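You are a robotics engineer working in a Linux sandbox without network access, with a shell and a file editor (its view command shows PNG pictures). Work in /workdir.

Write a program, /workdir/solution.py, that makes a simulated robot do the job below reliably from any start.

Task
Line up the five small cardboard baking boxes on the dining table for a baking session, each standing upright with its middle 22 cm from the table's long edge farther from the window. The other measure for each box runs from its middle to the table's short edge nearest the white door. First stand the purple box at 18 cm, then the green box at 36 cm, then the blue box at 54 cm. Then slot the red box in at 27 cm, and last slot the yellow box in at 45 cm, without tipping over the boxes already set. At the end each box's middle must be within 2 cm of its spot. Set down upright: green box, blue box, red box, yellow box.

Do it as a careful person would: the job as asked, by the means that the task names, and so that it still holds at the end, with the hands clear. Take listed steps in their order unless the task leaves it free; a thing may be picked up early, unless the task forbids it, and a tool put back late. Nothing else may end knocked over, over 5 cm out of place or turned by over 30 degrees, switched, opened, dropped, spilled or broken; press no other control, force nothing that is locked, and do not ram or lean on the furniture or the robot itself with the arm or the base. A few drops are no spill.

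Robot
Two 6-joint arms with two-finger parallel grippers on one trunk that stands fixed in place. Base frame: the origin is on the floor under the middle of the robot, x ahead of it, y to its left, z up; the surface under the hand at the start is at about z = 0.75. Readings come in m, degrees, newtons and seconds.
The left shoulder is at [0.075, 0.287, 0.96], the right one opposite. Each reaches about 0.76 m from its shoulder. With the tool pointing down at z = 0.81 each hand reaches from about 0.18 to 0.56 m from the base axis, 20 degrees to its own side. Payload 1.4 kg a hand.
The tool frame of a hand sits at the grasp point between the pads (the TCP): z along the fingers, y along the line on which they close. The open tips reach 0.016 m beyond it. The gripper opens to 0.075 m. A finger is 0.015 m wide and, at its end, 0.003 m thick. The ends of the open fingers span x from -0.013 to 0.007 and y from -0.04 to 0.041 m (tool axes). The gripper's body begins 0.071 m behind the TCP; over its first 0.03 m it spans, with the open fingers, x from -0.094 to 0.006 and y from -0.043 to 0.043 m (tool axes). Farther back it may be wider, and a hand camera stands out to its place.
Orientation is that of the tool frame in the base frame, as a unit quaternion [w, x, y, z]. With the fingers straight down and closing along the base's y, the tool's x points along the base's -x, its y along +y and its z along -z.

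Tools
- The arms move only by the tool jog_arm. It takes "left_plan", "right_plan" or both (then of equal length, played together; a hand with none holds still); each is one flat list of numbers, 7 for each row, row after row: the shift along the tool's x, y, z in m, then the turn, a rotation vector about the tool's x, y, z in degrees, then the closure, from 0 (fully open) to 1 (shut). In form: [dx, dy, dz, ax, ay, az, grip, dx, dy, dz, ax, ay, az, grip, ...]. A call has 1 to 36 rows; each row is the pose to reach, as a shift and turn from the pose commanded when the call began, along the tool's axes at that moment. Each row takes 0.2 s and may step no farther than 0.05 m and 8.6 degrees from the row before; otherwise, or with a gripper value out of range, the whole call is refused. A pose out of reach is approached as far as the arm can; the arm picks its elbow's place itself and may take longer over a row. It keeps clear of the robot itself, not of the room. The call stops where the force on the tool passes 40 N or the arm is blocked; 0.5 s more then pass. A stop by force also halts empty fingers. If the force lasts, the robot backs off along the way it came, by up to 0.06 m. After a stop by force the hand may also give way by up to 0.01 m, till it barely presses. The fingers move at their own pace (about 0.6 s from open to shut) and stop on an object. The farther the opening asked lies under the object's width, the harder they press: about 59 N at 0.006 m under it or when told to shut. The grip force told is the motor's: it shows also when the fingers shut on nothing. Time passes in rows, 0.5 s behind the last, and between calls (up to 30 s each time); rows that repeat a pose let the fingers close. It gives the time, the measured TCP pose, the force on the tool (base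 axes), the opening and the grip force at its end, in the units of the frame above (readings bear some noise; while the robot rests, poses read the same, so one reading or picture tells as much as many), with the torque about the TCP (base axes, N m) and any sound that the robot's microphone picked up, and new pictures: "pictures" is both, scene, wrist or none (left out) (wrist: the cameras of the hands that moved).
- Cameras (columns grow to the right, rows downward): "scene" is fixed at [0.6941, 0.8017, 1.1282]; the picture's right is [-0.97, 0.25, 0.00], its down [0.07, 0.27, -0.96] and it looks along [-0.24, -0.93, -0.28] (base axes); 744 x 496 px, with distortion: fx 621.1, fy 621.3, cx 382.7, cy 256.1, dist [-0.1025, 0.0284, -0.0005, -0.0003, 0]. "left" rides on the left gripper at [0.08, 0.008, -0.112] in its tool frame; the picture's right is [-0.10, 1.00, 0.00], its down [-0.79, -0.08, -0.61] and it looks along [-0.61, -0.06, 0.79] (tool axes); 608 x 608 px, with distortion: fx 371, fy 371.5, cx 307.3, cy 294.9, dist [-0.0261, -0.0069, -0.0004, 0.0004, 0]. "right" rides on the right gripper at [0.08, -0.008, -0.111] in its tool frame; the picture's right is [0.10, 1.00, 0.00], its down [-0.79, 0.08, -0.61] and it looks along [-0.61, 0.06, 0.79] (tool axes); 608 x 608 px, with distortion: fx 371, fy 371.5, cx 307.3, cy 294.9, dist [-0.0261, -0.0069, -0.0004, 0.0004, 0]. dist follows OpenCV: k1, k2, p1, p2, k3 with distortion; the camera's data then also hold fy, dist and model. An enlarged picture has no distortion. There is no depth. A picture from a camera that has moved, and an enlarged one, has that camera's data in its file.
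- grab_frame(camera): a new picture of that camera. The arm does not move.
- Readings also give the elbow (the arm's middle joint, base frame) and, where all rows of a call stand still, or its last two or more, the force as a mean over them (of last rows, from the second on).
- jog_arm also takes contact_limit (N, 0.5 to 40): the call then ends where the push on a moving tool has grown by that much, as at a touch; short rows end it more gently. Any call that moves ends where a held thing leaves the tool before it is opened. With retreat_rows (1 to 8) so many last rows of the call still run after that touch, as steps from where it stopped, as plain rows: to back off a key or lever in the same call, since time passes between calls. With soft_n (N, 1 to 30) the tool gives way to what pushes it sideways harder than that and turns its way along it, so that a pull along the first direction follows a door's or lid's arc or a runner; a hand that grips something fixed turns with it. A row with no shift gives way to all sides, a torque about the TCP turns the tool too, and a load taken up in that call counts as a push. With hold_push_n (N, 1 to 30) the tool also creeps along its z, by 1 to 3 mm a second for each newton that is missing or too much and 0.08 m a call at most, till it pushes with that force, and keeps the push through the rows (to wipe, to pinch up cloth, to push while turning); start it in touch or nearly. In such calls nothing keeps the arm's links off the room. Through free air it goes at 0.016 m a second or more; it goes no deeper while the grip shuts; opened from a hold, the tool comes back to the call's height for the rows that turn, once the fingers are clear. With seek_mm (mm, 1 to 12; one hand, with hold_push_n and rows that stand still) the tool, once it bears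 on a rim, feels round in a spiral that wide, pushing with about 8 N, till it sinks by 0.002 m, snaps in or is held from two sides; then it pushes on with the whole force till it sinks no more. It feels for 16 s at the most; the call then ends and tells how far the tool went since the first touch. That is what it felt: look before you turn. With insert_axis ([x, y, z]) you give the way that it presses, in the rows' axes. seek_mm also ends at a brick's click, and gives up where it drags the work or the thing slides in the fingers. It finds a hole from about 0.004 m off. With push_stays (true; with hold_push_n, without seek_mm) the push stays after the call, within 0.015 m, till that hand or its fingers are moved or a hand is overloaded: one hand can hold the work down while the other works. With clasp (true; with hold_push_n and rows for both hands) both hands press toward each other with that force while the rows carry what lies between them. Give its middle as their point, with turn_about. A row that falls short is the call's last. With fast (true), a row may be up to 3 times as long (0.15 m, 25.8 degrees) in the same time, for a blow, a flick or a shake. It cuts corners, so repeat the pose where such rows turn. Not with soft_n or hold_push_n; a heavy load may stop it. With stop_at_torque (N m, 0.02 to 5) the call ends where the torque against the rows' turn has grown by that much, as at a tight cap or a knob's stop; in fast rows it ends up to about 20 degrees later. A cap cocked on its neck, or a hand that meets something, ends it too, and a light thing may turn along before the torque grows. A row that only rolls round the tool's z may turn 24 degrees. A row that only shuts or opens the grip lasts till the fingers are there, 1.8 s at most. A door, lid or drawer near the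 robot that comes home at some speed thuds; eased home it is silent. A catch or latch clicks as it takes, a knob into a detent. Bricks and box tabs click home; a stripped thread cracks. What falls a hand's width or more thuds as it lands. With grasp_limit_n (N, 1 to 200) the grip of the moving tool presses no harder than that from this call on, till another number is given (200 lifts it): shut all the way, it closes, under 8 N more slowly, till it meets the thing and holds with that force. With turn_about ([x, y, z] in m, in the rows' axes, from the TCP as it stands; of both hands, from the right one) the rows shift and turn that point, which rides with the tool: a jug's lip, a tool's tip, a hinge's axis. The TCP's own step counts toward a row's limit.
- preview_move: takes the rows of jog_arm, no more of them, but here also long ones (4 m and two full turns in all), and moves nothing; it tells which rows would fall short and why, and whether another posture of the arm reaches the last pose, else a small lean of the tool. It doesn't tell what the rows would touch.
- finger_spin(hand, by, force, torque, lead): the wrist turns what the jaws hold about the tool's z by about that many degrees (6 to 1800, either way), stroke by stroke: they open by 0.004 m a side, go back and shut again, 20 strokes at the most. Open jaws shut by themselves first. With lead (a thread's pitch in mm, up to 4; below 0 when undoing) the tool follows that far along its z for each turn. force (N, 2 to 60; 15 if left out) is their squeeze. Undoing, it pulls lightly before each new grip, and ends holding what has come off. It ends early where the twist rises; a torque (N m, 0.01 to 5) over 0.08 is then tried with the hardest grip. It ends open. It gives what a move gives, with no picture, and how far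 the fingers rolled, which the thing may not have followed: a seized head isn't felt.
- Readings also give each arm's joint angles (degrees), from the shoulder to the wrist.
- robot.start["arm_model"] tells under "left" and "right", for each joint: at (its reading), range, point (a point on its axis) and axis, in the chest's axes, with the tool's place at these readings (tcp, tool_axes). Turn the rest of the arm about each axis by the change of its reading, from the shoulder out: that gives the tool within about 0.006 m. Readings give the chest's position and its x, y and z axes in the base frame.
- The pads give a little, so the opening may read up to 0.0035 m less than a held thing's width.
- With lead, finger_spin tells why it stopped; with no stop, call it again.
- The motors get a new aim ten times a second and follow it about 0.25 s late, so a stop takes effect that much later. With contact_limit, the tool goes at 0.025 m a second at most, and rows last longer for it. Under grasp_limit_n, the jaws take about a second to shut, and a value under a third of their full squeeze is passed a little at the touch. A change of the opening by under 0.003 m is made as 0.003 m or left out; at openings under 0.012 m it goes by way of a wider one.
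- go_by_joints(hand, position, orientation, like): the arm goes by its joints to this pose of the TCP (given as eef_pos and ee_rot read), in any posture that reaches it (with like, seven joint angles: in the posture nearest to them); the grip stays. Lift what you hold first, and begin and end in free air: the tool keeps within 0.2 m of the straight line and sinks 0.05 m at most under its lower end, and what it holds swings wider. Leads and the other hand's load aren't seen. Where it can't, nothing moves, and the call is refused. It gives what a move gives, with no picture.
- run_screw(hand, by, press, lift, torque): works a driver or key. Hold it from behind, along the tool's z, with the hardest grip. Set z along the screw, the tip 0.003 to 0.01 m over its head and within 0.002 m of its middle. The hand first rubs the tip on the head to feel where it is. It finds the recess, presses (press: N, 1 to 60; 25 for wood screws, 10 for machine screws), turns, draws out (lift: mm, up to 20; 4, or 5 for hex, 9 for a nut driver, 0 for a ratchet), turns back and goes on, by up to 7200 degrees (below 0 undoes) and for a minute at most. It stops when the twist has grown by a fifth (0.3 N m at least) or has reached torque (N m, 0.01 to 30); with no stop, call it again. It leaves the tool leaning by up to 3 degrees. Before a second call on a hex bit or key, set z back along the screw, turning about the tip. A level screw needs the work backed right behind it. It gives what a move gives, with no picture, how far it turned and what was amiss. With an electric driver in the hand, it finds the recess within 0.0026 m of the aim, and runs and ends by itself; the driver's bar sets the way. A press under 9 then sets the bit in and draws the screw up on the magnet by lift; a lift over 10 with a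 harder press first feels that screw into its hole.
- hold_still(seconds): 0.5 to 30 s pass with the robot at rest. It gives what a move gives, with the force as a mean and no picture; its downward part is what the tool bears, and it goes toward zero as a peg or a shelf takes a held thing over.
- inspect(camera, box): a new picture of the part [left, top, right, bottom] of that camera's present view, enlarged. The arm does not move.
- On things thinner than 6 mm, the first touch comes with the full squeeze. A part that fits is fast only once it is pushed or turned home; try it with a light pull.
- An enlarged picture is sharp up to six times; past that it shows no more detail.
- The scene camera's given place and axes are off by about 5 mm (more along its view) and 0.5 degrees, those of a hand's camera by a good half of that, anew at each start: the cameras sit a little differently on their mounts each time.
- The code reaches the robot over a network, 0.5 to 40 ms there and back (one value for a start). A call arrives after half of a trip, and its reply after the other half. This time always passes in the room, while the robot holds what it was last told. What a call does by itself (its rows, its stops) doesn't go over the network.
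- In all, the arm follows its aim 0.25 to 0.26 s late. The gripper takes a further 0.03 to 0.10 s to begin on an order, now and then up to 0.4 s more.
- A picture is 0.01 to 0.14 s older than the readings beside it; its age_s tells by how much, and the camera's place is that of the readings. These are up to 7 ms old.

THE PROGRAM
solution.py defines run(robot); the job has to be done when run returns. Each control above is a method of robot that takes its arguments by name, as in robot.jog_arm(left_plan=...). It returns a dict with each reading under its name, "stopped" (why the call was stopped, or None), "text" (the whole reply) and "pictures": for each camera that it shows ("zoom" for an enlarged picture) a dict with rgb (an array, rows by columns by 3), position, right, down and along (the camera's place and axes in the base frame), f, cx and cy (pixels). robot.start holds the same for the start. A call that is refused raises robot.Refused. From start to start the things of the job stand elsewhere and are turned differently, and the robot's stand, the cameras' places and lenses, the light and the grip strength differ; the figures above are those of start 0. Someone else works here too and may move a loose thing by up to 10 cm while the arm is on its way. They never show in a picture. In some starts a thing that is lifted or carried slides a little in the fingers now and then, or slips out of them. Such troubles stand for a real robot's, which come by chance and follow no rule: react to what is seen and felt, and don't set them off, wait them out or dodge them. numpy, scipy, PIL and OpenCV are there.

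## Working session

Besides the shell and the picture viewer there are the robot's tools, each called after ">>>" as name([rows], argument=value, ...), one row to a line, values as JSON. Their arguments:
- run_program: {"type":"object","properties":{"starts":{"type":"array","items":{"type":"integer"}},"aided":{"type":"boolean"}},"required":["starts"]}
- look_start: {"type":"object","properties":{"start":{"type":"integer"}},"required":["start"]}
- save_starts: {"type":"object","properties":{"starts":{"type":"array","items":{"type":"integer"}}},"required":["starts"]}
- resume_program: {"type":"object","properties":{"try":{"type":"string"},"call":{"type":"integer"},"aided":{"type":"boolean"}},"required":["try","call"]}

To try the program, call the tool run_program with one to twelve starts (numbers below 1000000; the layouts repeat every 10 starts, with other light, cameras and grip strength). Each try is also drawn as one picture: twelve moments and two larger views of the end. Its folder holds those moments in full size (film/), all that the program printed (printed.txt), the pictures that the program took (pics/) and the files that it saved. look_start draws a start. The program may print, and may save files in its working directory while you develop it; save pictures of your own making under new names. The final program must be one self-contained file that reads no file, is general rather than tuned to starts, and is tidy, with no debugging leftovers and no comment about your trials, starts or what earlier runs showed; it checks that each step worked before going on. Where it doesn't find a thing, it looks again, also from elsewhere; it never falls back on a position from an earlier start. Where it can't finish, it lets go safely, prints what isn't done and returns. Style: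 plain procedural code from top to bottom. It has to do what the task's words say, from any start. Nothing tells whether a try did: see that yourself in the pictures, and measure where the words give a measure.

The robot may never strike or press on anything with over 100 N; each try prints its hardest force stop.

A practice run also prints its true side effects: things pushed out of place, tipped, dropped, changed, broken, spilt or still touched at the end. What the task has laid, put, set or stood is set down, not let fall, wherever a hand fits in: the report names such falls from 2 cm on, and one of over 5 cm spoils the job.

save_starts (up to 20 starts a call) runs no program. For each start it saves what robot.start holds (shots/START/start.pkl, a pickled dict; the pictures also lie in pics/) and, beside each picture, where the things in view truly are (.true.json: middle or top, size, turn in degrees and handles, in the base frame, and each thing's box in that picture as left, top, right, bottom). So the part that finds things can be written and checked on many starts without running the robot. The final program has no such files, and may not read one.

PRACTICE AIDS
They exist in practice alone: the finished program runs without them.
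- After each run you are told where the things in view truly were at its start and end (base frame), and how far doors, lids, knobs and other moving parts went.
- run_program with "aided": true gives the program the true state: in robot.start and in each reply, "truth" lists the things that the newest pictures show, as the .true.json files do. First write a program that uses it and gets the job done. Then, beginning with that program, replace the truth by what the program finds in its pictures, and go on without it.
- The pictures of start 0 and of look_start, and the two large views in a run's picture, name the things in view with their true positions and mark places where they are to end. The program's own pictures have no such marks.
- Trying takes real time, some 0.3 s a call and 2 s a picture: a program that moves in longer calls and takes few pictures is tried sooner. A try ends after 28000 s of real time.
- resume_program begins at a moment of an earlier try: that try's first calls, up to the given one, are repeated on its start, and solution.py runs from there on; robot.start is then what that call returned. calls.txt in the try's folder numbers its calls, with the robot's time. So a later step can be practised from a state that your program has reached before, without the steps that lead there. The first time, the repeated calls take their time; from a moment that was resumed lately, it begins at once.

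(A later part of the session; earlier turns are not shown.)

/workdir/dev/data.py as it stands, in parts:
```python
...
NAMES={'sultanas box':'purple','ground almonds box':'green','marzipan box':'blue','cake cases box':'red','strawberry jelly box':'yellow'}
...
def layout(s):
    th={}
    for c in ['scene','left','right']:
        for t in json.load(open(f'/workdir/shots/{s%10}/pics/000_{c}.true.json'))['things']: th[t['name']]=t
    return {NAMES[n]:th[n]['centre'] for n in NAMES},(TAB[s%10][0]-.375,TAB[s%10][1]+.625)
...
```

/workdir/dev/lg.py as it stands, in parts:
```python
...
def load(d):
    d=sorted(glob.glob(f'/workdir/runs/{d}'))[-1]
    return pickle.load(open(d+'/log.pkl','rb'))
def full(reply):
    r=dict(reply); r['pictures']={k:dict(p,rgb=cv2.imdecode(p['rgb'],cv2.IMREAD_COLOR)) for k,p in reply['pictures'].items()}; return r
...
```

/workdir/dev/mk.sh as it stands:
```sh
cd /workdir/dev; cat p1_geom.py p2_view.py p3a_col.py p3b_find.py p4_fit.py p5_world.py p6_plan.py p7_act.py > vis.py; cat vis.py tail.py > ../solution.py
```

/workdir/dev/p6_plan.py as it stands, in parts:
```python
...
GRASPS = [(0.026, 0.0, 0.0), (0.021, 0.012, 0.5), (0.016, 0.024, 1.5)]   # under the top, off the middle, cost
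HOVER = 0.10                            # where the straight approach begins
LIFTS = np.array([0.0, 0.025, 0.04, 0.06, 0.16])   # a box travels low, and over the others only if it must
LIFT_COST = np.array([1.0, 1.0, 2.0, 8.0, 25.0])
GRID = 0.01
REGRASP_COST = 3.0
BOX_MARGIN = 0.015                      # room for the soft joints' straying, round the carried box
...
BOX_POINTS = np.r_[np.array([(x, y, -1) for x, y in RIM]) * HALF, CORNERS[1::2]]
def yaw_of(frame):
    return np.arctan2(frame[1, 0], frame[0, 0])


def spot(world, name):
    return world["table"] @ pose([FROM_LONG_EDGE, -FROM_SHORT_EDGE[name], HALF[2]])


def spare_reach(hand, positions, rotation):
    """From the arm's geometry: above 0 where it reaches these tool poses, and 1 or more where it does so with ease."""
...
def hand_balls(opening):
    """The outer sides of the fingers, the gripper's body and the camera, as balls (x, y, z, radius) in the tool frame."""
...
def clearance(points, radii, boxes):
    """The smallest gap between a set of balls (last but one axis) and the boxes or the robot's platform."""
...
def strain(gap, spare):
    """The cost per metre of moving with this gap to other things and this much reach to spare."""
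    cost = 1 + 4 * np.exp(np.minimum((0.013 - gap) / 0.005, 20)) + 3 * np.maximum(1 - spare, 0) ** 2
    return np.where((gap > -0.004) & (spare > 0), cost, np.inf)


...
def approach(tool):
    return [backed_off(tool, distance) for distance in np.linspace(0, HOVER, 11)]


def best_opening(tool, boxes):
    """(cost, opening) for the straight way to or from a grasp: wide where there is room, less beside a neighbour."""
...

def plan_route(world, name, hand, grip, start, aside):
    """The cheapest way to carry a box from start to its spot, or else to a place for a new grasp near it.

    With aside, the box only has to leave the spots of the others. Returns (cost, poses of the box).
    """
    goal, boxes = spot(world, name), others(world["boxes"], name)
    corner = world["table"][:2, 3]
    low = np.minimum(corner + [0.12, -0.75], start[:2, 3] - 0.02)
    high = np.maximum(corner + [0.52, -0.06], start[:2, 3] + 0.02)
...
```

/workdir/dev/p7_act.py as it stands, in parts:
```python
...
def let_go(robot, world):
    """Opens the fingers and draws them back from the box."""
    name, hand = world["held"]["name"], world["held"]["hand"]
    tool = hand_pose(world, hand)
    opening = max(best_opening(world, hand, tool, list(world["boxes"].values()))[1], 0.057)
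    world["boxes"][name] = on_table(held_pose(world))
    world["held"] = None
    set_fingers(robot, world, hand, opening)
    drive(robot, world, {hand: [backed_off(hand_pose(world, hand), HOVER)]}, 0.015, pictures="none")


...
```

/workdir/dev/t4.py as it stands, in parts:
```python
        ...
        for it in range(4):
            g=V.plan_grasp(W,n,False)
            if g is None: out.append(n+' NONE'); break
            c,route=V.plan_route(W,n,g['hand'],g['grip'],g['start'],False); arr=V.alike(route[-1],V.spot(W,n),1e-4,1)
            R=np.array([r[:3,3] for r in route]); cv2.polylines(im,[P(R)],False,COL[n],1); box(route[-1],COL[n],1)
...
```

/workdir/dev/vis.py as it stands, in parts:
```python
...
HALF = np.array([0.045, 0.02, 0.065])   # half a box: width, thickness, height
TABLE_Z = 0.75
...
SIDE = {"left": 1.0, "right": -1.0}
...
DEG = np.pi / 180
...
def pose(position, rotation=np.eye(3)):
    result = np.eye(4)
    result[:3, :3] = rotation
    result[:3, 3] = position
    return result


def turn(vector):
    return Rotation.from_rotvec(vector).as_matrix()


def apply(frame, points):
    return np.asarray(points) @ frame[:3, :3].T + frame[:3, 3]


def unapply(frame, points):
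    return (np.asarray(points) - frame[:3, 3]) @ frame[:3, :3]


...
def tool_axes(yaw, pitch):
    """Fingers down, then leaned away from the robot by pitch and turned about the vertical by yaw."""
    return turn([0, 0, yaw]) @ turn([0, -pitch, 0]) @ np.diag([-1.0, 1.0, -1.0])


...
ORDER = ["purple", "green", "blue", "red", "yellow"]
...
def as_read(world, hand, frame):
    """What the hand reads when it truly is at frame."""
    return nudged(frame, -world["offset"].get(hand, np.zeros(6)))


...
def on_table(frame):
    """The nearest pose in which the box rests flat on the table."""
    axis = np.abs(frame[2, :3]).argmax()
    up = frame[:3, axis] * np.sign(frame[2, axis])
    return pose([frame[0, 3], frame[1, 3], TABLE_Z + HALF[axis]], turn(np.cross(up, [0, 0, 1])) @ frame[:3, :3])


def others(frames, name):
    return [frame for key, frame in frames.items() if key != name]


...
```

```bash
cd /workdir/dev; cat p4_fit.py; cat data.py; cat rep.py tr.py
```

```text
# ---------------------------------------------------------------- fitting boxes, table and cameras to edges

def hidden(view, points, blockers, margin=0.0):
    """Which points lie behind one of the boxes or the robot's platform, seen from the camera."""
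    result = np.zeros(points.shape[:-1], bool)
    for frame, half in [(frame, HALF + margin) for frame in blockers] + [(pose(PLATFORM), PLATFORM_HALF + 0.007)]:
        eye = unapply(frame, view["pose"][:3, 3])
        ray = unapply(frame, points) - eye
        ray = np.where(np.abs(ray) < 1e-9, 1e-9, ray)
        near, far = (-half - eye) / ray, (half - eye) / ray
        enter, leave = np.minimum(near, far).max(-1), np.maximum(near, far).min(-1)
        result |= (enter < leave) & (enter < 1) & (leave > 0)
    return result


def box_edges(view, frame):
    """End points (box frame) of the edges that face the camera, without those of distant faces seen edge-on."""
    eye = unapply(frame, view["pose"][:3, 3])
    scale = view["focal"][0] / (eye @ eye)
    edges = []
    for along in range(3):
        a, b = [axis for axis in range(3) if axis != along]
        for sign_a, sign_b in itertools.product((-1, 1), repeat=2):
            width_a = (sign_a * eye[a] - HALF[a]) * 2 * HALF[b] * scale
            width_b = (sign_b * eye[b] - HALF[b]) * 2 * HALF[a] * scale
            if max(width_a, width_b) < 4 or 1 < min(width_a, width_b) < 4 and np.linalg.norm(eye) > 0.25:
                continue
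            ends = np.zeros((2, 3))
            ends[:, a], ends[:, b] = sign_a * HALF[a], sign_b * HALF[b]
            ends[:, along] = -HALF[along] + 0.004, HALF[along] - 0.004
            edges.append(ends)
    return edges


def cut(edges, length):
    """Cuts edges into short pieces, each as a row of points."""
    pieces = []
    for start, end in edges:
        count = max(2, round(np.linalg.norm(end - start) / length))
        steps = (np.arange(count * 10) + 0.5) / (count * 10)
        pieces.append((start + steps[:, None] * (end - start)).reshape(count, 10, 3))
    return np.concatenate(pieces)


def find_edges(view, body, pieces, blockers, reach, contrast):
    """Looks for a colour step within reach pixels of each piece of edge. Returns the marks that it finds."""
    points = apply(body["pose"], pieces)
    pixels = project(view, points)
    seen = (sample(view["free"], pixels) > 0.99) & ~hidden(view, points, blockers, 0.002)
    seen &= unapply(view["pose"], points)[..., 2] > 0.03
    keep = seen.sum(1) >= 6
    marks = {"view": view, "body": body, "tried": int(keep.sum()), "in_view": keep.mean(),
             "point": np.zeros((0, 3)), "normal": np.zeros((0, 2)), "place": np.zeros(0)}
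    if not keep.any():
        return marks
    pieces, pixels, weight = pieces[keep], pixels[keep], seen[keep] / seen[keep].sum(1, keepdims=True)
    tangent = pixels[:, -1] - pixels[:, 0]
    normal = tangent[:, ::-1] * [1, -1] / (np.linalg.norm(tangent, axis=1, keepdims=True) + 1e-9)
    offsets = np.arange(-reach - 1.5, reach + 1.6, 0.5)
    across = pixels[:, :, None] + offsets[:, None] * normal[:, None, None]
    profile = np.einsum("ps,psoc->poc", weight, sample(view["lab"], across))
    slope = np.linalg.norm(profile[:, 4:] - profile[:, :-4], axis=2)
    before, middle, after, offsets = slope[:, :-2], slope[:, 1:-1], slope[:, 2:], offsets[3:-3]
    peak = (middle >= before) & (middle > after) & (middle > contrast)
    score = peak * np.minimum(middle, 6 * contrast) * np.exp(-0.5 * (offsets / (0.7 * reach)) ** 2)
    rows, best = np.arange(len(score)), score.argmax(1)
    before, middle, after = before[rows, best], middle[rows, best], after[rows, best]
    shift = offsets[best] + 0.25 * (after - before) / np.maximum(2 * middle - before - after, 1e-6)
    found = score.max(1) > 0
    point = np.einsum("ps,psc->pc", weight, pieces)
    place = (project(view, apply(body["pose"], point)) * normal).sum(1) + shift
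    marks.update(point=point[found], normal=normal[found], place=place[found])
    return marks


def misfit(marks):
    pixels = project(marks["view"], apply(marks["body"]["pose"], marks["point"]))
    return (pixels * marks["normal"]).sum(1) - marks["place"]


def adjust(all_marks, items, tolerance, rounds, noise=None):
    """Robust least squares for the poses of the items (views, boxes, table), each with its prior.

    Marks that are off by much more than tolerance count for little; noise is their accuracy (both in pixels).
    """
    slot = {id(item): slice(6 * i, 6 * i + 6) for i, item in enumerate(items)}
    for _ in range(rounds):
        normal_matrix, gradient = np.zeros((6 * len(items),) * 2), np.zeros(6 * len(items))
        for item in items:
            part = slot[id(item)]
            normal_matrix[part, part] += item["trust"]
            gradient[part] += item["trust"] @ difference(item["pose"], item["prior"])
        for marks in all_marks:
            view, body = marks["view"], marks["body"]
            points = apply(body["pose"], marks["point"])
            local = unapply(view["pose"], points)
            sideways = marks["normal"] * view["focal"] / local[:, 2:]
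            pull = np.c_[sideways, -(sideways * local[:, :2]).sum(1) / local[:, 2]] @ view["pose"][:3, :3].T
            jacobian = np.zeros((len(points), len(gradient)))
            for item, sign in ((body, 1), (view, -1)):
                if id(item) in slot:
                    jacobian[:, slot[id(item)]] = sign * np.c_[pull, np.cross(points - item["pose"][:3, 3], pull)]
            error = misfit(marks)
            weight = 1 / (1 + (error / tolerance) ** 2) ** 2 / (noise or tolerance) ** 2
            normal_matrix += jacobian.T @ (jacobian * weight[:, None])
            gradient += jacobian.T @ (weight * error)
        step = -np.linalg.solve(normal_matrix, gradient)
        for item in items:
            item["pose"] = nudged(item["pose"], step[slot[id(item)]])


def reconcile(all_marks, items):
    """Adjusts the items to marks that were found one box at a time."""
    for tolerance in (100, 20, 6, 2):
        adjust(all_marks, items, tolerance, 3, 1.5)


def trust(metres, degrees):
    spread = np.r_[np.broadcast_to(metres, 3), np.broadcast_to(degrees, 3) * DEG]
    return np.diag(1 / spread ** 2)


def box_marks(view, box, blockers, reach):
    edges = box_edges(view, box["pose"]) or [np.zeros((2, 3))]
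    distance = np.linalg.norm(box["pose"][:3, 3] - view["pose"][:3, 3])
    return find_edges(view, box, cut(edges, np.clip(0.07 * distance, 0.01, 0.025)), blockers, reach, 2.0)


def agreement(marks):
    """How many of the pieces of edge were found where the model puts them."""
    return float(np.exp(-0.5 * (misfit(marks) / 1.1) ** 4).sum())


def convincing(marks, share=0.7):
    return agreement(marks) >= max(8, share * marks["tried"])


def beyond_doubt(marks):
    return agreement(marks) >= max(15, 0.8 * marks["tried"]) and marks["in_view"] > 0.55


def merit(marks):
    return (agreement(marks) / (marks["tried"] + 2)) ** 2 * max(marks["colour"], 1)


def fit_edges(view, maps, start, guess, spread, blockers, first_reach):
    """Draws a box from start onto the picture's edges; it is expected within spread (own axes) of guess."""
    own_axes = np.kron(np.eye(2), guess[:3, :3])
    box = {"pose": start, "prior": guess, "trust": own_axes @ trust(spread[:3], spread[3:] / DEG) @ own_axes.T}
    for reach in np.geomspace(first_reach, 3, 4):
        adjust([box_marks(view, box, blockers, reach)], [box], 0.55 * reach - 0.65, 3)
    colour = cover(view, maps, box["pose"][None, :3, 3], box["pose"][None, :3, :3], 610)[0]
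    return dict(box_marks(view, box, blockers, 3), colour=colour)


def lock_on(view, name, guess, spread, blockers):
    """Fits one box to one picture, first by colour and then by edges. Returns its marks, or None."""
    eye = view["pose"][:3, 3]
    distance = np.linalg.norm(guess[:2, 3] - eye[:2])
    maps = unblocked(view, name, [frame for frame in blockers if np.linalg.norm(frame[:2, 3] - eye[:2]) < distance + 0.02])
    by_colour = polish(view, maps, guess, spread)
    reach = np.clip(0.008 * view["focal"][0] / np.linalg.norm(guess[:3, 3] - eye), 8, 22)
    deeper = np.r_[0.04 * (by_colour[:3, 3] - eye), 0, 0, 0]
    fits = []
    for start, share in ((by_colour, 0.5), (by_colour, 1), (guess, 1), (nudged(by_colour, deeper), 0.5),
                         (nudged(by_colour, -deeper), 0.5)):
        fits.append(fit_edges(view, maps, start, guess, spread, blockers, share * reach))
        marks = max(fits, key=merit)
        if convincing(marks, 0.9) or marks["tried"] < 5 or len(fits) >= 3 and agreement(marks) < 0.35 * marks["tried"]:
            break
    return marks if convincing(marks) and marks["colour"] > 400 else None


def best_lock(view, name, guesses, spread, blockers):
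    found = []
    for guess in guesses:
        marks = lock_on(view, name, guess, spread, blockers)
        if marks and beyond_doubt(marks) and convincing(marks, 0.88):
            return marks
        found += [marks] if marks else []
    return max(found, key=merit, default=None)


def table_marks(view, table, blockers, reach):
    """Marks on the table's near long edge and left short edge, taken only where the camera is over the top."""
    eye = unapply(table["pose"], view["pose"][:3, 3])
    edges = []
    if eye[0] > 0.015:
        edges.append(np.array([[0, -0.03, 0], [0, -0.66, 0]]))
    if eye[1] < -0.015:
        edges.append(np.array([[0.03, 0, 0], [0.66, 0, 0]]))
    pieces = cut(edges or [np.zeros((2, 3))], 0.035) + [ROUNDING, -ROUNDING, -ROUNDING]
    return find_edges(view, table, pieces, blockers if edges else [pose(view["pose"][:3, 3])], reach, 6.0)


def table_line(view, outward, start, span, blockers):
    """Walks outward over the table top, along many rays, to the first strong change of colour on each.

    Returns the straight line through most of these places as (votes, point, outward direction).
    """
    sideways = np.cross([0, 0, 1], outward)
    points = start + np.arange(0, 0.4, 0.002)[:, None, None] * outward + np.linspace(-span, span, 80)[:, None] * sideways
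    pixels = project(view, points)
    seen = (sample(view["free"], pixels) > 0.99) & ~hidden(view, points, blockers, 0.012)
    seen &= unapply(view["pose"], points)[..., 2] > 0.05
    colour = sample(view["lab"], pixels)
    wood = np.median(view["lab"][:len(view["lab"]) * 3 // 7:4, ::4], axis=(0, 1))
    on_wood = seen & (np.linalg.norm(colour - wood, axis=2) < 22)
    change = np.linalg.norm(colour[:-4] - colour[4:], axis=2) * (on_wood[:-4] & seen[4:])
    peaks = (change[1:-1] > 12) & (change[1:-1] >= np.maximum(change[:-2], change[2:]))
    rays = np.flatnonzero(peaks.any(0))
    rim = points[peaks.argmax(0)[rays] + 3, rays]
    best = (0, start, outward)
    for angle in np.arange(-20, 20.1, 0.5) * DEG if len(rim) else []:
        way = turn([0, 0, angle]) @ outward
        close = np.exp(-0.5 * ((rim @ way - (rim @ way)[:, None]) / 0.002) ** 2)
        votes = close.sum(1)
        if votes.max() > best[0]:
            best = (votes.max(), close[votes.argmax()] @ rim / votes.max(), way)
    return best
import pickle, json, glob, numpy as np
NAMES={'sultanas box':'purple','ground almonds box':'green','marzipan box':'blue','cake cases box':'red','strawberry jelly box':'yellow'}
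TAB={0:(.595,-.325),1:(.595,-.225),2:(.495,-.275),3:(.545,-.325),4:(.545,-.225),5:(.595,-.275),6:(.545,-.275),7:(.545,-.225),8:(.595,-.275),9:(.545,-.275)}
def layout(s):
    th={}
    for c in ['scene','left','right']:
        for t in json.load(open(f'/workdir/shots/{s%10}/pics/000_{c}.true.json'))['things']: th[t['name']]=t
    return {NAMES[n]:th[n]['centre'] for n in NAMES},(TAB[s%10][0]-.375,TAB[s%10][1]+.625)
def logs():
    yield 0,pickle.load(open('/workdir/runs/002_start0/log.pkl','rb'))
    for s in range(1,11): yield s,pickle.load(open(f'/workdir/runs/003_start{s}/log.pkl','rb'))
def draw(V,view,frames,marks=(),scale=1):
    import cv2
    im=view['rgb'].copy()
    if scale!=1: im=cv2.resize(im,None,fx=scale,fy=scale)
    im[cv2.resize(view['free'],im.shape[1::-1])<.5]//=2
    for f in frames:
        for e in V.box_edges(view,f):
            p=(V.project(view,V.apply(f,e))+.5)*scale-.5
            if np.abs(p).max()<3000: cv2.line(im,*[tuple(np.round(q*16).astype(int)) for q in p],(0,255,255),1,cv2.LINE_AA,4)
    for m in marks:
        if m['view'] is not view or not len(m['place']): continue
        e=V.misfit(m); p=V.project(view,V.apply(m['body']['pose'],m['point']))-m['normal']*e[:,None]
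        for q,k in zip((p+.5)*scale-.5,e): cv2.circle(im,tuple(np.round(q).astype(int)),2,(0,255,0) if abs(k)<1 else (255,0,0),-1)
    return im
"""compact trace of a run: python rep.py 005_start2 [from] [to]"""
from lg import *
import sys
L=load(sys.argv[1]); lo=int(sys.argv[2]) if len(sys.argv)>2 else 0; hi=int(sys.argv[3]) if len(sys.argv)>3 else 999
n=0; prev=None; line=''; T={}
def mm(v): return ' '.join('%.0f'%x for x in np.atleast_1d(v)*1000)
for e in L:
    if e[0]=='call':
        if line and lo<=n<=hi: print(line)
        n+=1; r=e[3]; hs=[h for h in V.SIDE if h+'_plan' in e[2]]; T.update(truth(r))
        line='%d %s t%.0f'%(n,[x for x in e[4] if x not in('run','drive','move_box','look_from','move_held')][-1][:9],r['time'])
        if len(hs)==1:
            h=hs[0]; t=V.read_tool(r,h); row=np.array(e[2][h+'_plan'][-7:])
            line+=' %s[%s]'%(h[0],mm(t[:3,3]))
            if prev: 
                want=V.read_tool(prev,h)@V.pose(row[:3],V.turn(row[3:6]*V.DEG)); line+=' e[%s]'%mm(t[:3,3]-want[:3,3])
            line+=' F%s w%s'%(np.round(r[h+'_contact_force']).astype(int).tolist(),mm(r[h+'_grip_width']))
        if r['stopped']: line+=' STOP '+str(r['stopped'])[:80]
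        if 'out of reach' in r['text']: line+=' REACH'
        if 'sound' in r['text'] or 'thud' in r['text']: line+=' SOUND'
        prev=r
    elif e[0]=='observe':
        h=e[1][0]; b,a=e[2],e[3]
        line+=' |'+''.join(k[0] for k in V.ORDER if k in e[4])+' do[%s]'%mm(a['offset'][h][:3]-b['offset'][h][:3])
        for k in a['boxes']:
            if k not in b['boxes']: line+=' NEW '+k
            elif not V.alike(a['boxes'][k],b['boxes'][k],0.004,3): line+=' %s moved[%s]'%(k,mm(a['boxes'][k][:2,3]-b['boxes'][k][:2,3]))
        if a['held']:
            d=V.difference(a['held']['grip'],b['held']['grip']); line+=' dg[%s %.1f]'%(mm(d[:3]),d[4]/V.DEG)
            k=a['held']['name']
            if k in truth(prev): line+=' z%s tilt%s'%(mm(T[k]['centre'][2]-.815),T[k]['tilt'])
        if e[5]>1.5: line+=' cpu%.1f'%e[5]
    elif e[0]=='plan_grasp':
        p=e[4]
        if p: t=np.linalg.inv(p['grip']); line+='\n== %s %s p%.0f off%s o%s cpu%.1f'%(e[1][0],p['hand'],np.degrees(np.arctan2(t[0,2],-t[2,2])),mm(-t[0,3]),mm(p['opening']),e[5])
        else: line+='\n== no plan '+e[1][0]
    elif e[0]=='map_scene': line+=' map %s %s cpu%.1f'%(e[4],len(e[3]['boxes']),e[5])
if lo<=n<=hi: print(line)
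"""changes of the true box positions that were not made by carrying"""
from lg import *
import sys,os
for d in sys.argv[1:]:
  for dd in sorted(glob.glob('/workdir/runs/'+d)):
    L=load(os.path.basename(dd)); last={}; held=None; n=0; out=[]
    for e in L:
        if e[0]=='plan_grasp': held=e[1][0]
        if e[0]!='call': continue
        n+=1; fn=[x for x in e[4] if x not in('run','drive','move_box','look_from','move_held')][-1]
        for k,t in truth(e[3]).items():
            c=np.array(t['centre']); 
            if k in last and not(k==held and fn in('carry','set_fingers','let_go')):
                dlt=c-last[k][0]; dy=(t['yaw']-last[k][2]+90)%180-90
                if np.linalg.norm(dlt)>0.004 or abs(dy)>4 or t['tilt']>3: out.append('%s calls %d-%d %s %s yaw%+.0f tilt%s'%(k,last[k][1],n,fn,np.round(dlt*1000).astype(int).tolist(),dy,t['tilt']))
            last[k]=(c,n,t['yaw'])
    print(os.path.basename(dd),'; '.join(out))
```

```bash
cd /workdir/dev; export OMP_NUM_THREADS=1 OPENBLAS_NUM_THREADS=1; sed -i 's/best_opening(world, hand, tool, list/best_opening(tool, list/' p7_act.py; sh mk.sh; time python t4.py
```

```text
0 29s g37 pR 35/-0 o75 c0.4 l25 | g28 gR 30/0 o75 c0.4 l25 | g140 bR 45/0 o75 c0.4 l25 | g49 rL 25/-0 o75 c5.6 l25* | g49 rL 15/-0 o75 c5.4 l0* | g49 rL 15/-0 o75 c5.4 l0* | g49 rL 15/-0 o75 c5.4 l0* | g47 yL 35/-0 o75 c5.8 l25* | g34 yR 35/-0 o75 c0.7 l25
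1 6s g26 pL 45/12 o53 c0.7 l25 | g95 gR 30/0 o75 c0.2 l25 | g140 bR 20/0 o75 c0.1 l25 | g17 rL 35/-0 o75 c2.5 l25 | g37 yL 40/0 o75 c1.2 l40
2 6s g44 pR 40/0 o75 c0.6 l25 | g82 gR 20/0 o75 c0.2 l25 | g127 bR 20/0 o75 c0.2 l25 | g23 rL 20/0 o53 c1.2 l25 | g31 yL 25/-0 o75 c0.6 l25
3 6s g45 pR 30/0 o75 c0.3 l25 | g46 gR 20/0 o68 c0.3 l25 | g140 bR 20/0 o75 c0.2 l25 | g24 rL 20/0 o75 c0.8 l25 | g25 yL 45/0 o75 c3.3 l40
4 4s g60 pL 25/-0 o75 c0.3 l25 | g17 gR 20/0 o75 c0.7 l25 | g140 bR 20/0 o75 c0.1 l25 | g28 rL 25/-0 o75 c0.5 l25 | g44 yL 35/-0 o75 c0.5 l25
5 15s g21 pR 55/0 o75 c1.0 l25 | g122 gR 55/0 o75 c0.4 l25 | g139 bR 20/0 o75 c0.2 l25 | g22 rL 20/0 o75 c5.9 l25* | g42 rL 20/0 o75 c5.4 l0* | g42 rL 20/0 o75 c5.4 l0* | g42 rL 20/0 o75 c5.4 l0* | g21 yL 40/12 o68 c1.4 l25
6 21s g43 pR 45/0 o75 c0.5 l25 | g25 gR 15/-0 o75 c0.6 l25 | g140 bR 20/0 o75 c0.1 l25 | g44 rL 20/0 o75 c5.3 l25* | g44 rL 20/0 o75 c5.1 l0* | g44 rL 20/0 o75 c5.1 l0* | g44 rL 20/0 o75 c5.1 l0* | g34 yR 35/-0 o75 c0.5 l25
7 18s g22 pL 30/0 o53 c0.6 l25 | g79 gR 25/-0 o75 c0.2 l25 | g139 bR 35/-0 o75 c0.3 l25 | g45 rL 20/0 o75 c5.5 l25* | g45 rL 20/0 o75 c5.3 l0* | g45 rL 20/0 o75 c5.3 l0* | g45 rL 20/0 o75 c5.3 l0* | g36 yL 30/0 o68 c0.5 l25
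8 31s g23 pL 45/0 o75 c0.7 l25 | g140 gR 45/0 o75 c0.3 l25 | g139 bR 20/0 o75 c0.2 l25 | g52 rL 30/0 o75 c5.6 l25* | g52 rL 20/0 o75 c5.4 l0* | g52 rL 20/0 o75 c5.4 l0* | g52 rL 20/0 o75 c5.4 l0* | g47 yL 35/12 o75 c5.8 l25* | g25 yR 40/0 o75 c1.4 l40
9 5s g50 pL 40/0 o75 c0.3 l25 | g105 gR 30/0 o75 c0.3 l25 | g140 bR 20/0 o75 c0.3 l25 | g26 rL 40/0 o75 c0.9 l40 | g32 yL 40/0 o75 c1.0 l40
real	2m22.541s
user	2m16.371s
sys	0m5.928s
```

View /workdir/start0/pics/000_scene.png

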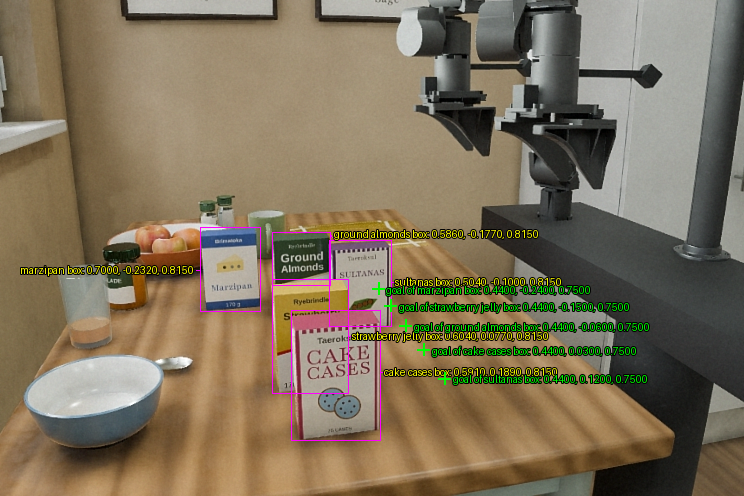

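View /workdir/dev/m1.png

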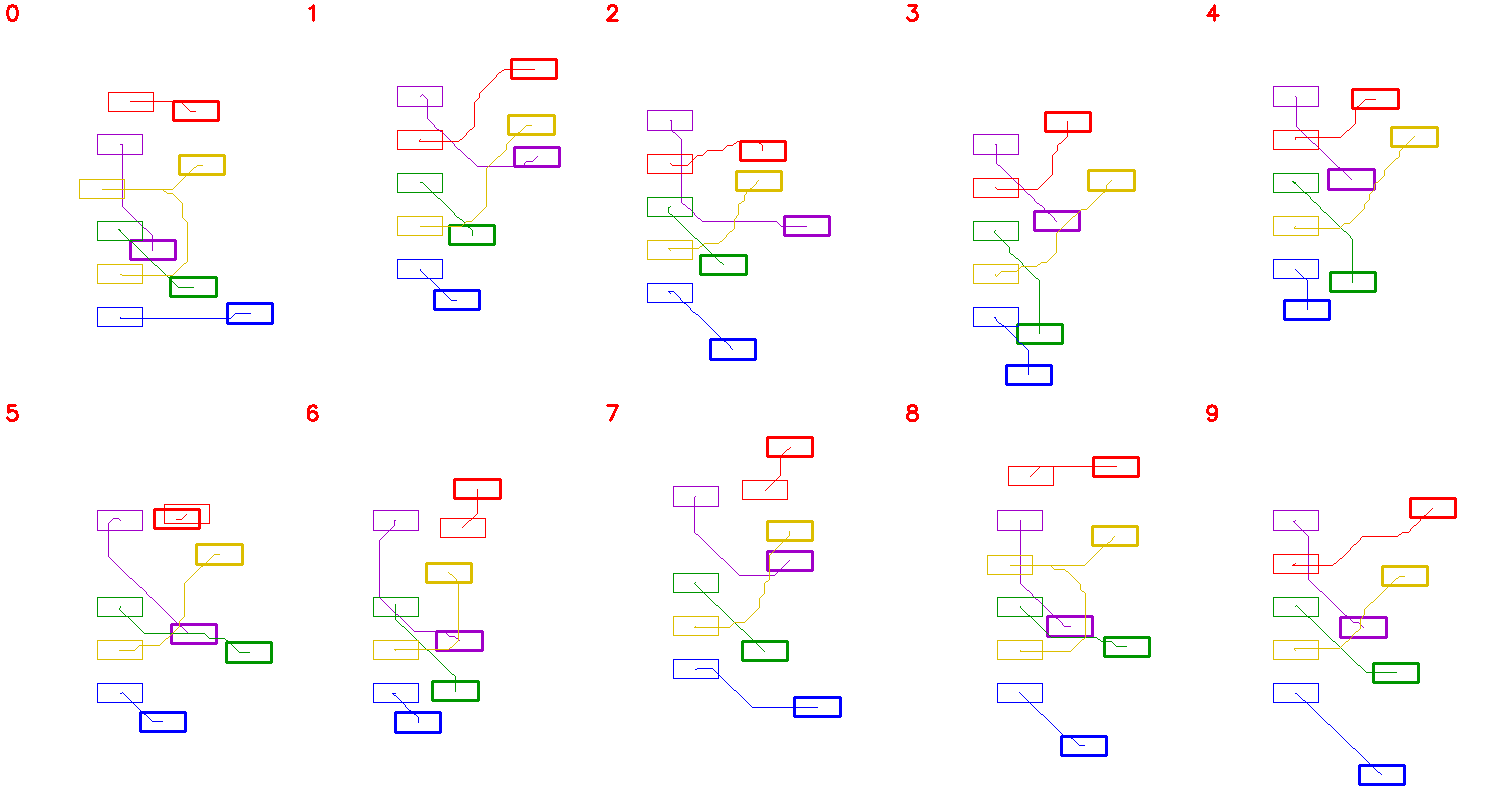

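```bash
cd /workdir/dev; export OMP_NUM_THREADS=1 OPENBLAS_NUM_THREADS=1; python - <<'E'
s=open('p6_plan.py').read()
i=s.index('def plan_route')
s=s[:i]+'''def plan_route(world, job, now):
    """The cheapest way for the box of a job from its pose now to where it is set down, as (cost, poses of the box).

    With the aim "spot" that is its spot, or else a place nearer to it for a new grasp. With "aside" it is a place
    clear of the other boxes' spots, and with "down" the nearest free place.
    """
    name, hand, grip = job["name"], job["hand"], job["grip"]
    goal, boxes = spot(world, name), others(world["boxes"], name)
    low = np.minimum(world["table"][:2, 3] + WORK_AREA[0] - now[:2, 3], -0.02)
    high = np.maximum(world["table"][:2, 3] + WORK_AREA[1] - now[:2, 3], 0.02)
    xs, ys = (now[i, 3] + GRID * np.arange(np.ceil(low[i] / GRID), high[i] / GRID) for i in range(2))
    yaws = np.linspace(yaw_of(goal), yaw_of(now), 1 + int(abs(yaw_of(goal) - yaw_of(now)) / (8 * DEG) + 0.6))
    nodes = np.stack(np.meshgrid(xs, ys, TABLE_Z + HALF[2] + LIFTS, yaws, indexing="ij"), axis=-1)

    balls = hand_balls(2 * HALF[1])
    shape = np.r_[unapply(grip, balls[:, :3]), BOX_POINTS]
    radii = np.r_[balls[:, 3], np.full(len(BOX_POINTS), BOX_MARGIN)]
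    gaps, spare = np.full(nodes.shape[:-1], -1.0), np.zeros(nodes.shape[:-1])
    for i, yaw in enumerate(yaws):
        centres, upright = nodes[:, :, :, i, :3], pose([0, 0, 0], turn([0, 0, yaw]))
        tool = as_read(world, hand, upright @ np.linalg.inv(grip))
        spare[..., i] = spare_reach(hand, centres + tool[:3, 3], tool[:3, :3])
        reached = spare[..., i] > 0
        gaps[reached, i] = clearance(np.float32(centres[reached][:, None] + apply(upright, shape)), radii, boxes)
    first = (np.abs(xs - now[0, 3]).argmin(), np.abs(ys - now[1, 3]).argmin(),
             np.abs(TABLE_Z + HALF[2] + LIFTS - now[2, 3]).argmin(), len(yaws) - 1)
    # Where a box starts or ends close to another, that much closeness has to be put up with.
    for end, gap in ((now, max(gaps[first], -0.02)), (goal, clearance(apply(goal, BOX_POINTS), BOX_MARGIN, boxes))):
        nearness = np.maximum(1 - np.linalg.norm(nodes[..., :2] - end[:2, 3], axis=-1) / 0.05, 0)
        gaps += np.clip(0.008 - gap, 0, 0.025) * nearness
    cost = strain(gaps, spare) * LIFT_COST[:, None]
    cost[first] = min(cost[first], 50)

    index = np.arange(cost.size).reshape(cost.shape)
    links = [(index[:-1, :, 1:], index[1:, :, 1:]), (index[:, :-1, 1:], index[:, 1:, 1:]),
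             (index[:-1, :-1, 1:], index[1:, 1:, 1:]), (index[:-1, 1:, 1:], index[1:, :-1, 1:]),
             (index[:, :, :-1], index[:, :, 1:]), (index[:, :, 1:, :-1], index[:, :, 1:, 1:])]
    a, b = (np.concatenate([link[end].ravel() for link in links]) for end in range(2))
    flat = nodes.reshape(-1, 4)
    weight = np.linalg.norm((flat[a] - flat[b]) * [1, 1, 1, 0.1], axis=1) * (cost.flat[a] + cost.flat[b]) / 2
    usable = np.isfinite(weight)
    graph = coo_matrix((weight[usable], (a[usable], b[usable])), shape=(cost.size, cost.size))
    total, previous = dijkstra(graph.tocsr(), directed=False, indices=index[first], return_predecessors=True)

    to_goal = np.linalg.norm(nodes[:, :, 0, :, :2] - goal[:2, 3], axis=-1) + 0.1 * np.abs(yaws - yaws[0])
    at_goal = np.unravel_index(to_goal.argmin(), to_goal.shape)
    ending = 0.1 * cost[:, :, 0]
    if job["aim"] == "spot":
        ending += REGRASP_COST + 10 * to_goal
        ending[to_goal > np.linalg.norm(job["start"][:2, 3] - goal[:2, 3]) + 0.1 * abs(yaw_of(job["start"])) - 0.04] += 20
        ending[at_goal] = 0
    elif job["aim"] == "aside":
        spots = [spot(world, other) for other in ORDER if other != name]
        ending[clearance(nodes[:, :, 0, :, None, :3] + BOX_POINTS, 0, spots) < 0.035] += 20
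    ending += total.reshape(cost.shape)[:, :, 0]
    last = np.unravel_index(ending.argmin(), ending.shape)
    if not np.isfinite(ending[last]):
        return np.inf, [on_table(now)]
    chain = [index[:, :, 0][last]]
    while previous[chain[-1]] >= 0:
        chain.append(previous[chain[-1]])
    route = [pose(node[:3], turn([0, 0, node[3]])) for node in flat[chain[::-1]]]
    return ending[last], route[:-1] + [goal if last == at_goal and job["aim"] == "spot" else route[-1]]


def plan_grasp(world, name, aim):
    """The job (hand, grip, opening and so on) with which the box is taken and carried most easily, or None."""
    box, boxes = world["boxes"][name], others(world["boxes"], name)
    options = []
    for hand, pitch, end_for_end, (depth, nearer, cost) in itertools.product(SIDE, range(0, 66, 5), (0, np.pi), GRASPS):
        start = box @ pose([0, 0, 0], turn([0, 0, end_for_end]))
        tool = pose([-nearer, 0, HALF[2] - depth], tool_axes(0, pitch * DEG))
        read = np.array([as_read(world, hand, frame) for frame in approach(start @ tool)])
        cost += HOVER * strain(1, spare_reach(hand, read[:, :3, 3], read[0, :3, :3])).mean()
        if abs(yaw_of(start)) < 120 * DEG and np.isfinite(cost):
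            tightness, opening = best_opening(start @ tool, boxes)
            job = {"name": name, "aim": aim, "hand": hand, "grip": np.linalg.inv(tool), "opening": opening, "start": start}
            options.append((cost + tightness + 0.5 * ((pitch - 20) / 30) ** 2, job))
    shortest = np.linalg.norm(box[:2, 3] - spot(world, name)[:2, 3]) if aim == "spot" else 0
    best, lowest = None, 20
    for cost, job in sorted(options, key=lambda option: option[0]):
        if cost + shortest < lowest:
            cost += plan_route(world, job, job["start"])[0]
            if cost < lowest:
                best, lowest = job, cost
    return best
'''
s=s.replace("GRID = 0.01\n","WORK_AREA = np.array([[0.07, -0.75], [0.52, -0.06]])   # the stretch round the row, from the table's corner\nGRID = 0.01\n")
open('p6_plan.py','w').write(s)
t=open('t4.py').read()
t=t.replace("V.plan_grasp(W,n,False)","V.plan_grasp(W,n,'spot')").replace("V.plan_route(W,n,g['hand'],g['grip'],g['start'],False)","V.plan_route(W,g,g['start'])")
open('t4.py','w').write(t)
E
sh mk.sh; time python t4.py
```

```text
0 7s g37 pR 35/-0 o75 c0.4 l25 | g28 gR 30/0 o75 c0.4 l25 | g140 bR 45/0 o75 c0.4 l25 | g41 rL 30/0 o75 c0.7 l25 | g37 yL 35/-0 o75 c4.9 l25* | g43 yR 20/0 o75 c0.1 l25
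1 5s g26 pL 45/12 o53 c0.7 l25 | g95 gR 30/0 o75 c0.2 l25 | g140 bR 20/0 o75 c0.1 l25 | g23 rL 35/-0 o75 c1.5 l25 | g37 yL 40/0 o75 c1.2 l40
2 7s g44 pR 40/0 o75 c0.6 l25 | g82 gR 20/0 o75 c0.2 l25 | g127 bR 20/0 o75 c0.2 l25 | g23 rL 20/0 o53 c1.2 l25 | g31 yL 25/-0 o75 c0.6 l25
3 7s g45 pR 30/0 o75 c0.3 l25 | g46 gR 20/0 o68 c0.3 l25 | g140 bR 20/0 o75 c0.2 l25 | g42 rL 20/0 o75 c0.7 l25 | g23 yL 40/0 o75 c2.7 l40
4 5s g60 pL 25/-0 o75 c0.3 l25 | g17 gR 20/0 o75 c0.7 l25 | g140 bR 20/0 o75 c0.1 l25 | g28 rL 25/-0 o75 c0.5 l25 | g44 yL 35/-0 o75 c0.5 l25
5 8s g21 pR 55/0 o75 c1.0 l25 | g122 gR 55/0 o75 c0.4 l25 | g139 bR 20/0 o75 c0.2 l25 | g22 rL 25/-0 o75 c1.1 l25 | g29 yL 35/24 o75 c1.6 l25
6 12s g43 pR 45/0 o75 c0.5 l25 | g25 gR 15/-0 o75 c0.6 l25 | g140 bR 20/0 o75 c0.1 l25 | g13 rL 20/0 o75 c1.6 l25 | g17 yL 20/0 o75 c1.5 l25
7 6s g22 pL 30/0 o53 c0.6 l25 | g79 gR 25/-0 o75 c0.2 l25 | g139 bR 35/-0 o75 c0.3 l25 | g38 rL 20/0 o75 c0.9 l25 | g36 yL 30/0 o75 c0.6 l25
8 8s g23 pL 45/0 o75 c0.7 l25 | g140 gR 45/0 o75 c0.3 l25 | g139 bR 20/0 o75 c0.2 l25 | g36 rL 30/0 o75 c0.8 l25 | g34 yL 35/12 o75 c1.4 l25
9 6s g50 pL 40/0 o75 c0.3 l25 | g105 gR 30/0 o75 c0.3 l25 | g140 bR 20/0 o75 c0.3 l25 | g26 rL 40/0 o75 c0.9 l40 | g32 yL 40/0 o75 c1.0 l40
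real	1m12.454s
user	1m9.810s
sys	0m2.465s
```

View /workdir/dev/m1.png

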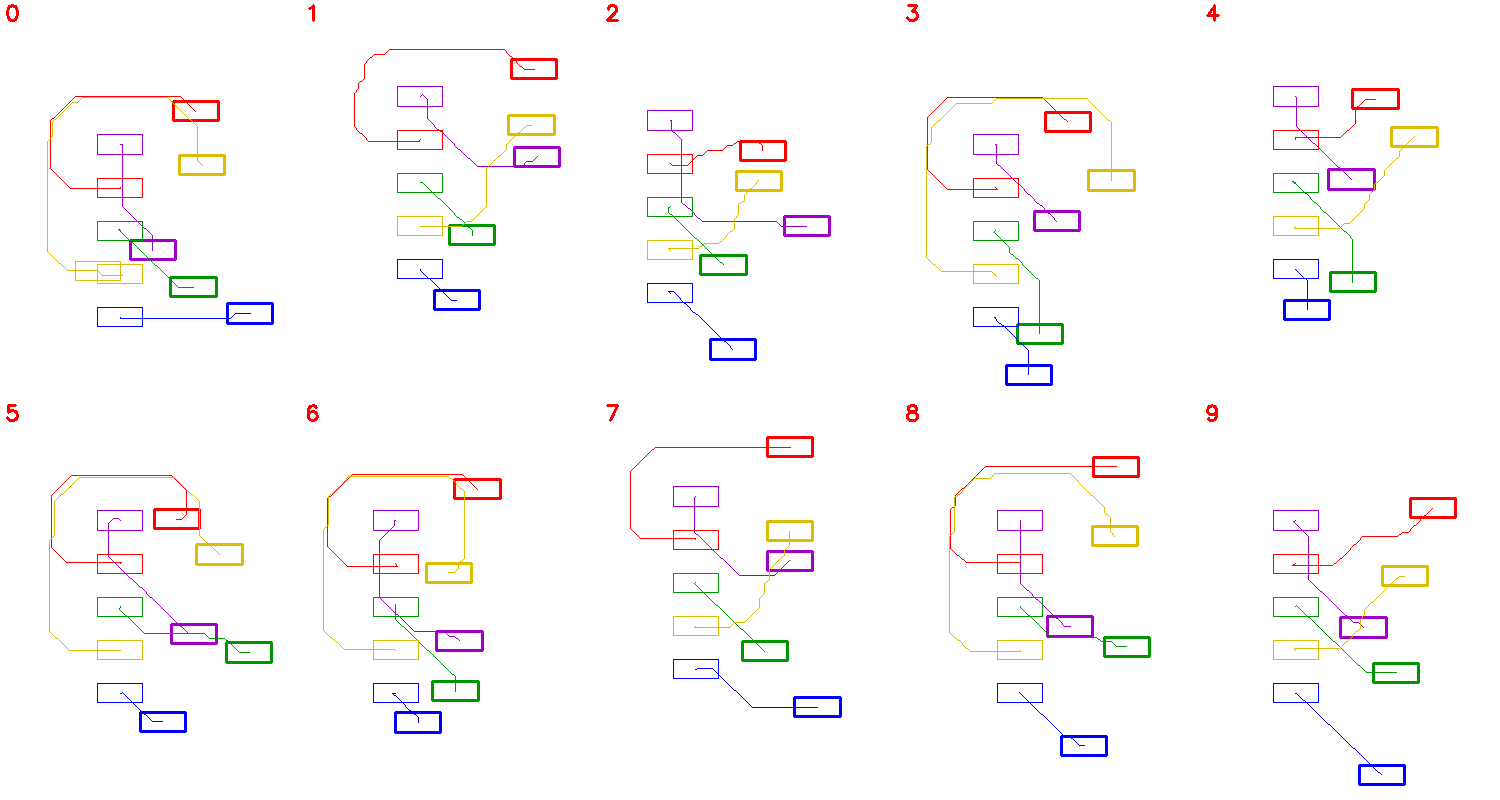

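```bash
cd /workdir/dev; python - <<'E'
from data import *
for s in range(10):
    lay,tab=layout(s)
    print(s,' '.join('%s(%.3f,%.3f)'%(k[0],v[0]-tab[0],v[1]-tab[1]) for k,v in lay.items()))
import json
for s in (0,3):
  th={}
  for c in ['scene','left','right']:
    for t in json.load(open(f'/workdir/shots/{s}/pics/000_{c}.true.json'))['things']: th[t['name']]=t
  lay,tab=layout(s)
  print([(k,np.round(np.array(t.get('centre',t.get('top')))[:2]-tab,2).tolist(),t['size']) for k,t in th.items() if k not in NAMES])
E
cat lg.py
```

```text
0 p(0.284,-0.400) g(0.366,-0.477) b(0.480,-0.532) r(0.371,-0.111) y(0.384,-0.223)
1 p(0.453,-0.306) g(0.323,-0.469) b(0.292,-0.604) r(0.447,-0.123) y(0.442,-0.240)
2 p(0.493,-0.400) g(0.326,-0.481) b(0.345,-0.657) r(0.404,-0.243) y(0.397,-0.306)
3 p(0.343,-0.340) g(0.309,-0.574) b(0.287,-0.660) r(0.364,-0.133) y(0.452,-0.255)
4 p(0.332,-0.353) g(0.335,-0.567) b(0.244,-0.624) r(0.380,-0.186) y(0.458,-0.264)
5 p(0.367,-0.416) g(0.478,-0.455) b(0.304,-0.599) r(0.332,-0.177) y(0.418,-0.251)
6 p(0.348,-0.431) g(0.340,-0.536) b(0.265,-0.601) r(0.384,-0.115) y(0.327,-0.289)
7 p(0.409,-0.314) g(0.358,-0.502) b(0.464,-0.619) r(0.410,-0.077) y(0.409,-0.252)
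8 p(0.319,-0.401) g(0.432,-0.443) b(0.348,-0.649) r(0.411,-0.068) y(0.409,-0.213)
9 p(0.356,-0.403) g(0.422,-0.497) b(0.393,-0.710) r(0.495,-0.154) y(0.439,-0.296)
[('dining table', [0.38, -0.62], [1.16, 0.66])]
[('dining table', [0.38, -0.62], [1.16, 0.66]), ('green breakfast mug', [0.4, -0.81], [0.117, 0.078, 0.092])]
import pickle, glob, cv2, numpy as np, copy
import vis as V
from data import *; from mont import *
def load(d):
    d=sorted(glob.glob(f'/workdir/runs/{d}'))[-1]
    return pickle.load(open(d+'/log.pkl','rb'))
def full(reply):
    r=dict(reply); r['pictures']={k:dict(p,rgb=cv2.imdecode(p['rgb'],cv2.IMREAD_COLOR)) for k,p in reply['pictures'].items()}; return r
def calls(L): return [e for e in L if e[0]=='call']
def truth(reply):
    t=reply.get('truth') or []
    if isinstance(t,dict): t=t.get('things',[])
    return {NAMES[x['name']]:x for x in t if x['name'] in NAMES}
def survey_views(L,k=0):
    """views of the k-th map_scene"""
    idx=[i for i,e in enumerate(L) if e[0]=='map_scene'][k]
    W=copy.deepcopy(L[idx][2]); cs=[]
    for e in L[:idx][::-1]:
        if e[0]=='call':
            if 'survey' not in e[4]: break
            cs.append(e)
        elif e[0]=='map_scene' and e[4]: break
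    views=[]
    for e in cs[::-1]:
        W['reply']=full(e[3]); views+=[V.placed_view(W,h) for h in V.SIDE if h in W['reply']['pictures']]
    return W,views
def observes(L):
    """yield (call number, reply, entry)"""
    n=0
    for e in L:
        if e[0]=='call': n+=1; r=e[3]
        elif e[0]=='observe': yield n,r,e
def picture(W,hand,scale=1):
    v=V.placed_view(W,hand); fr=list(W['boxes'].values())+([V.held_pose(W)] if W['held'] else [])
    ms=[V.box_marks(v,{'pose':f},[g for g in fr if g is not f],3) for f in fr]
    return draw(V,v,[f for f in fr if V.unapply(v['pose'],V.apply(f,V.CORNERS))[:,2].min()>0.01],ms,scale),ms
```

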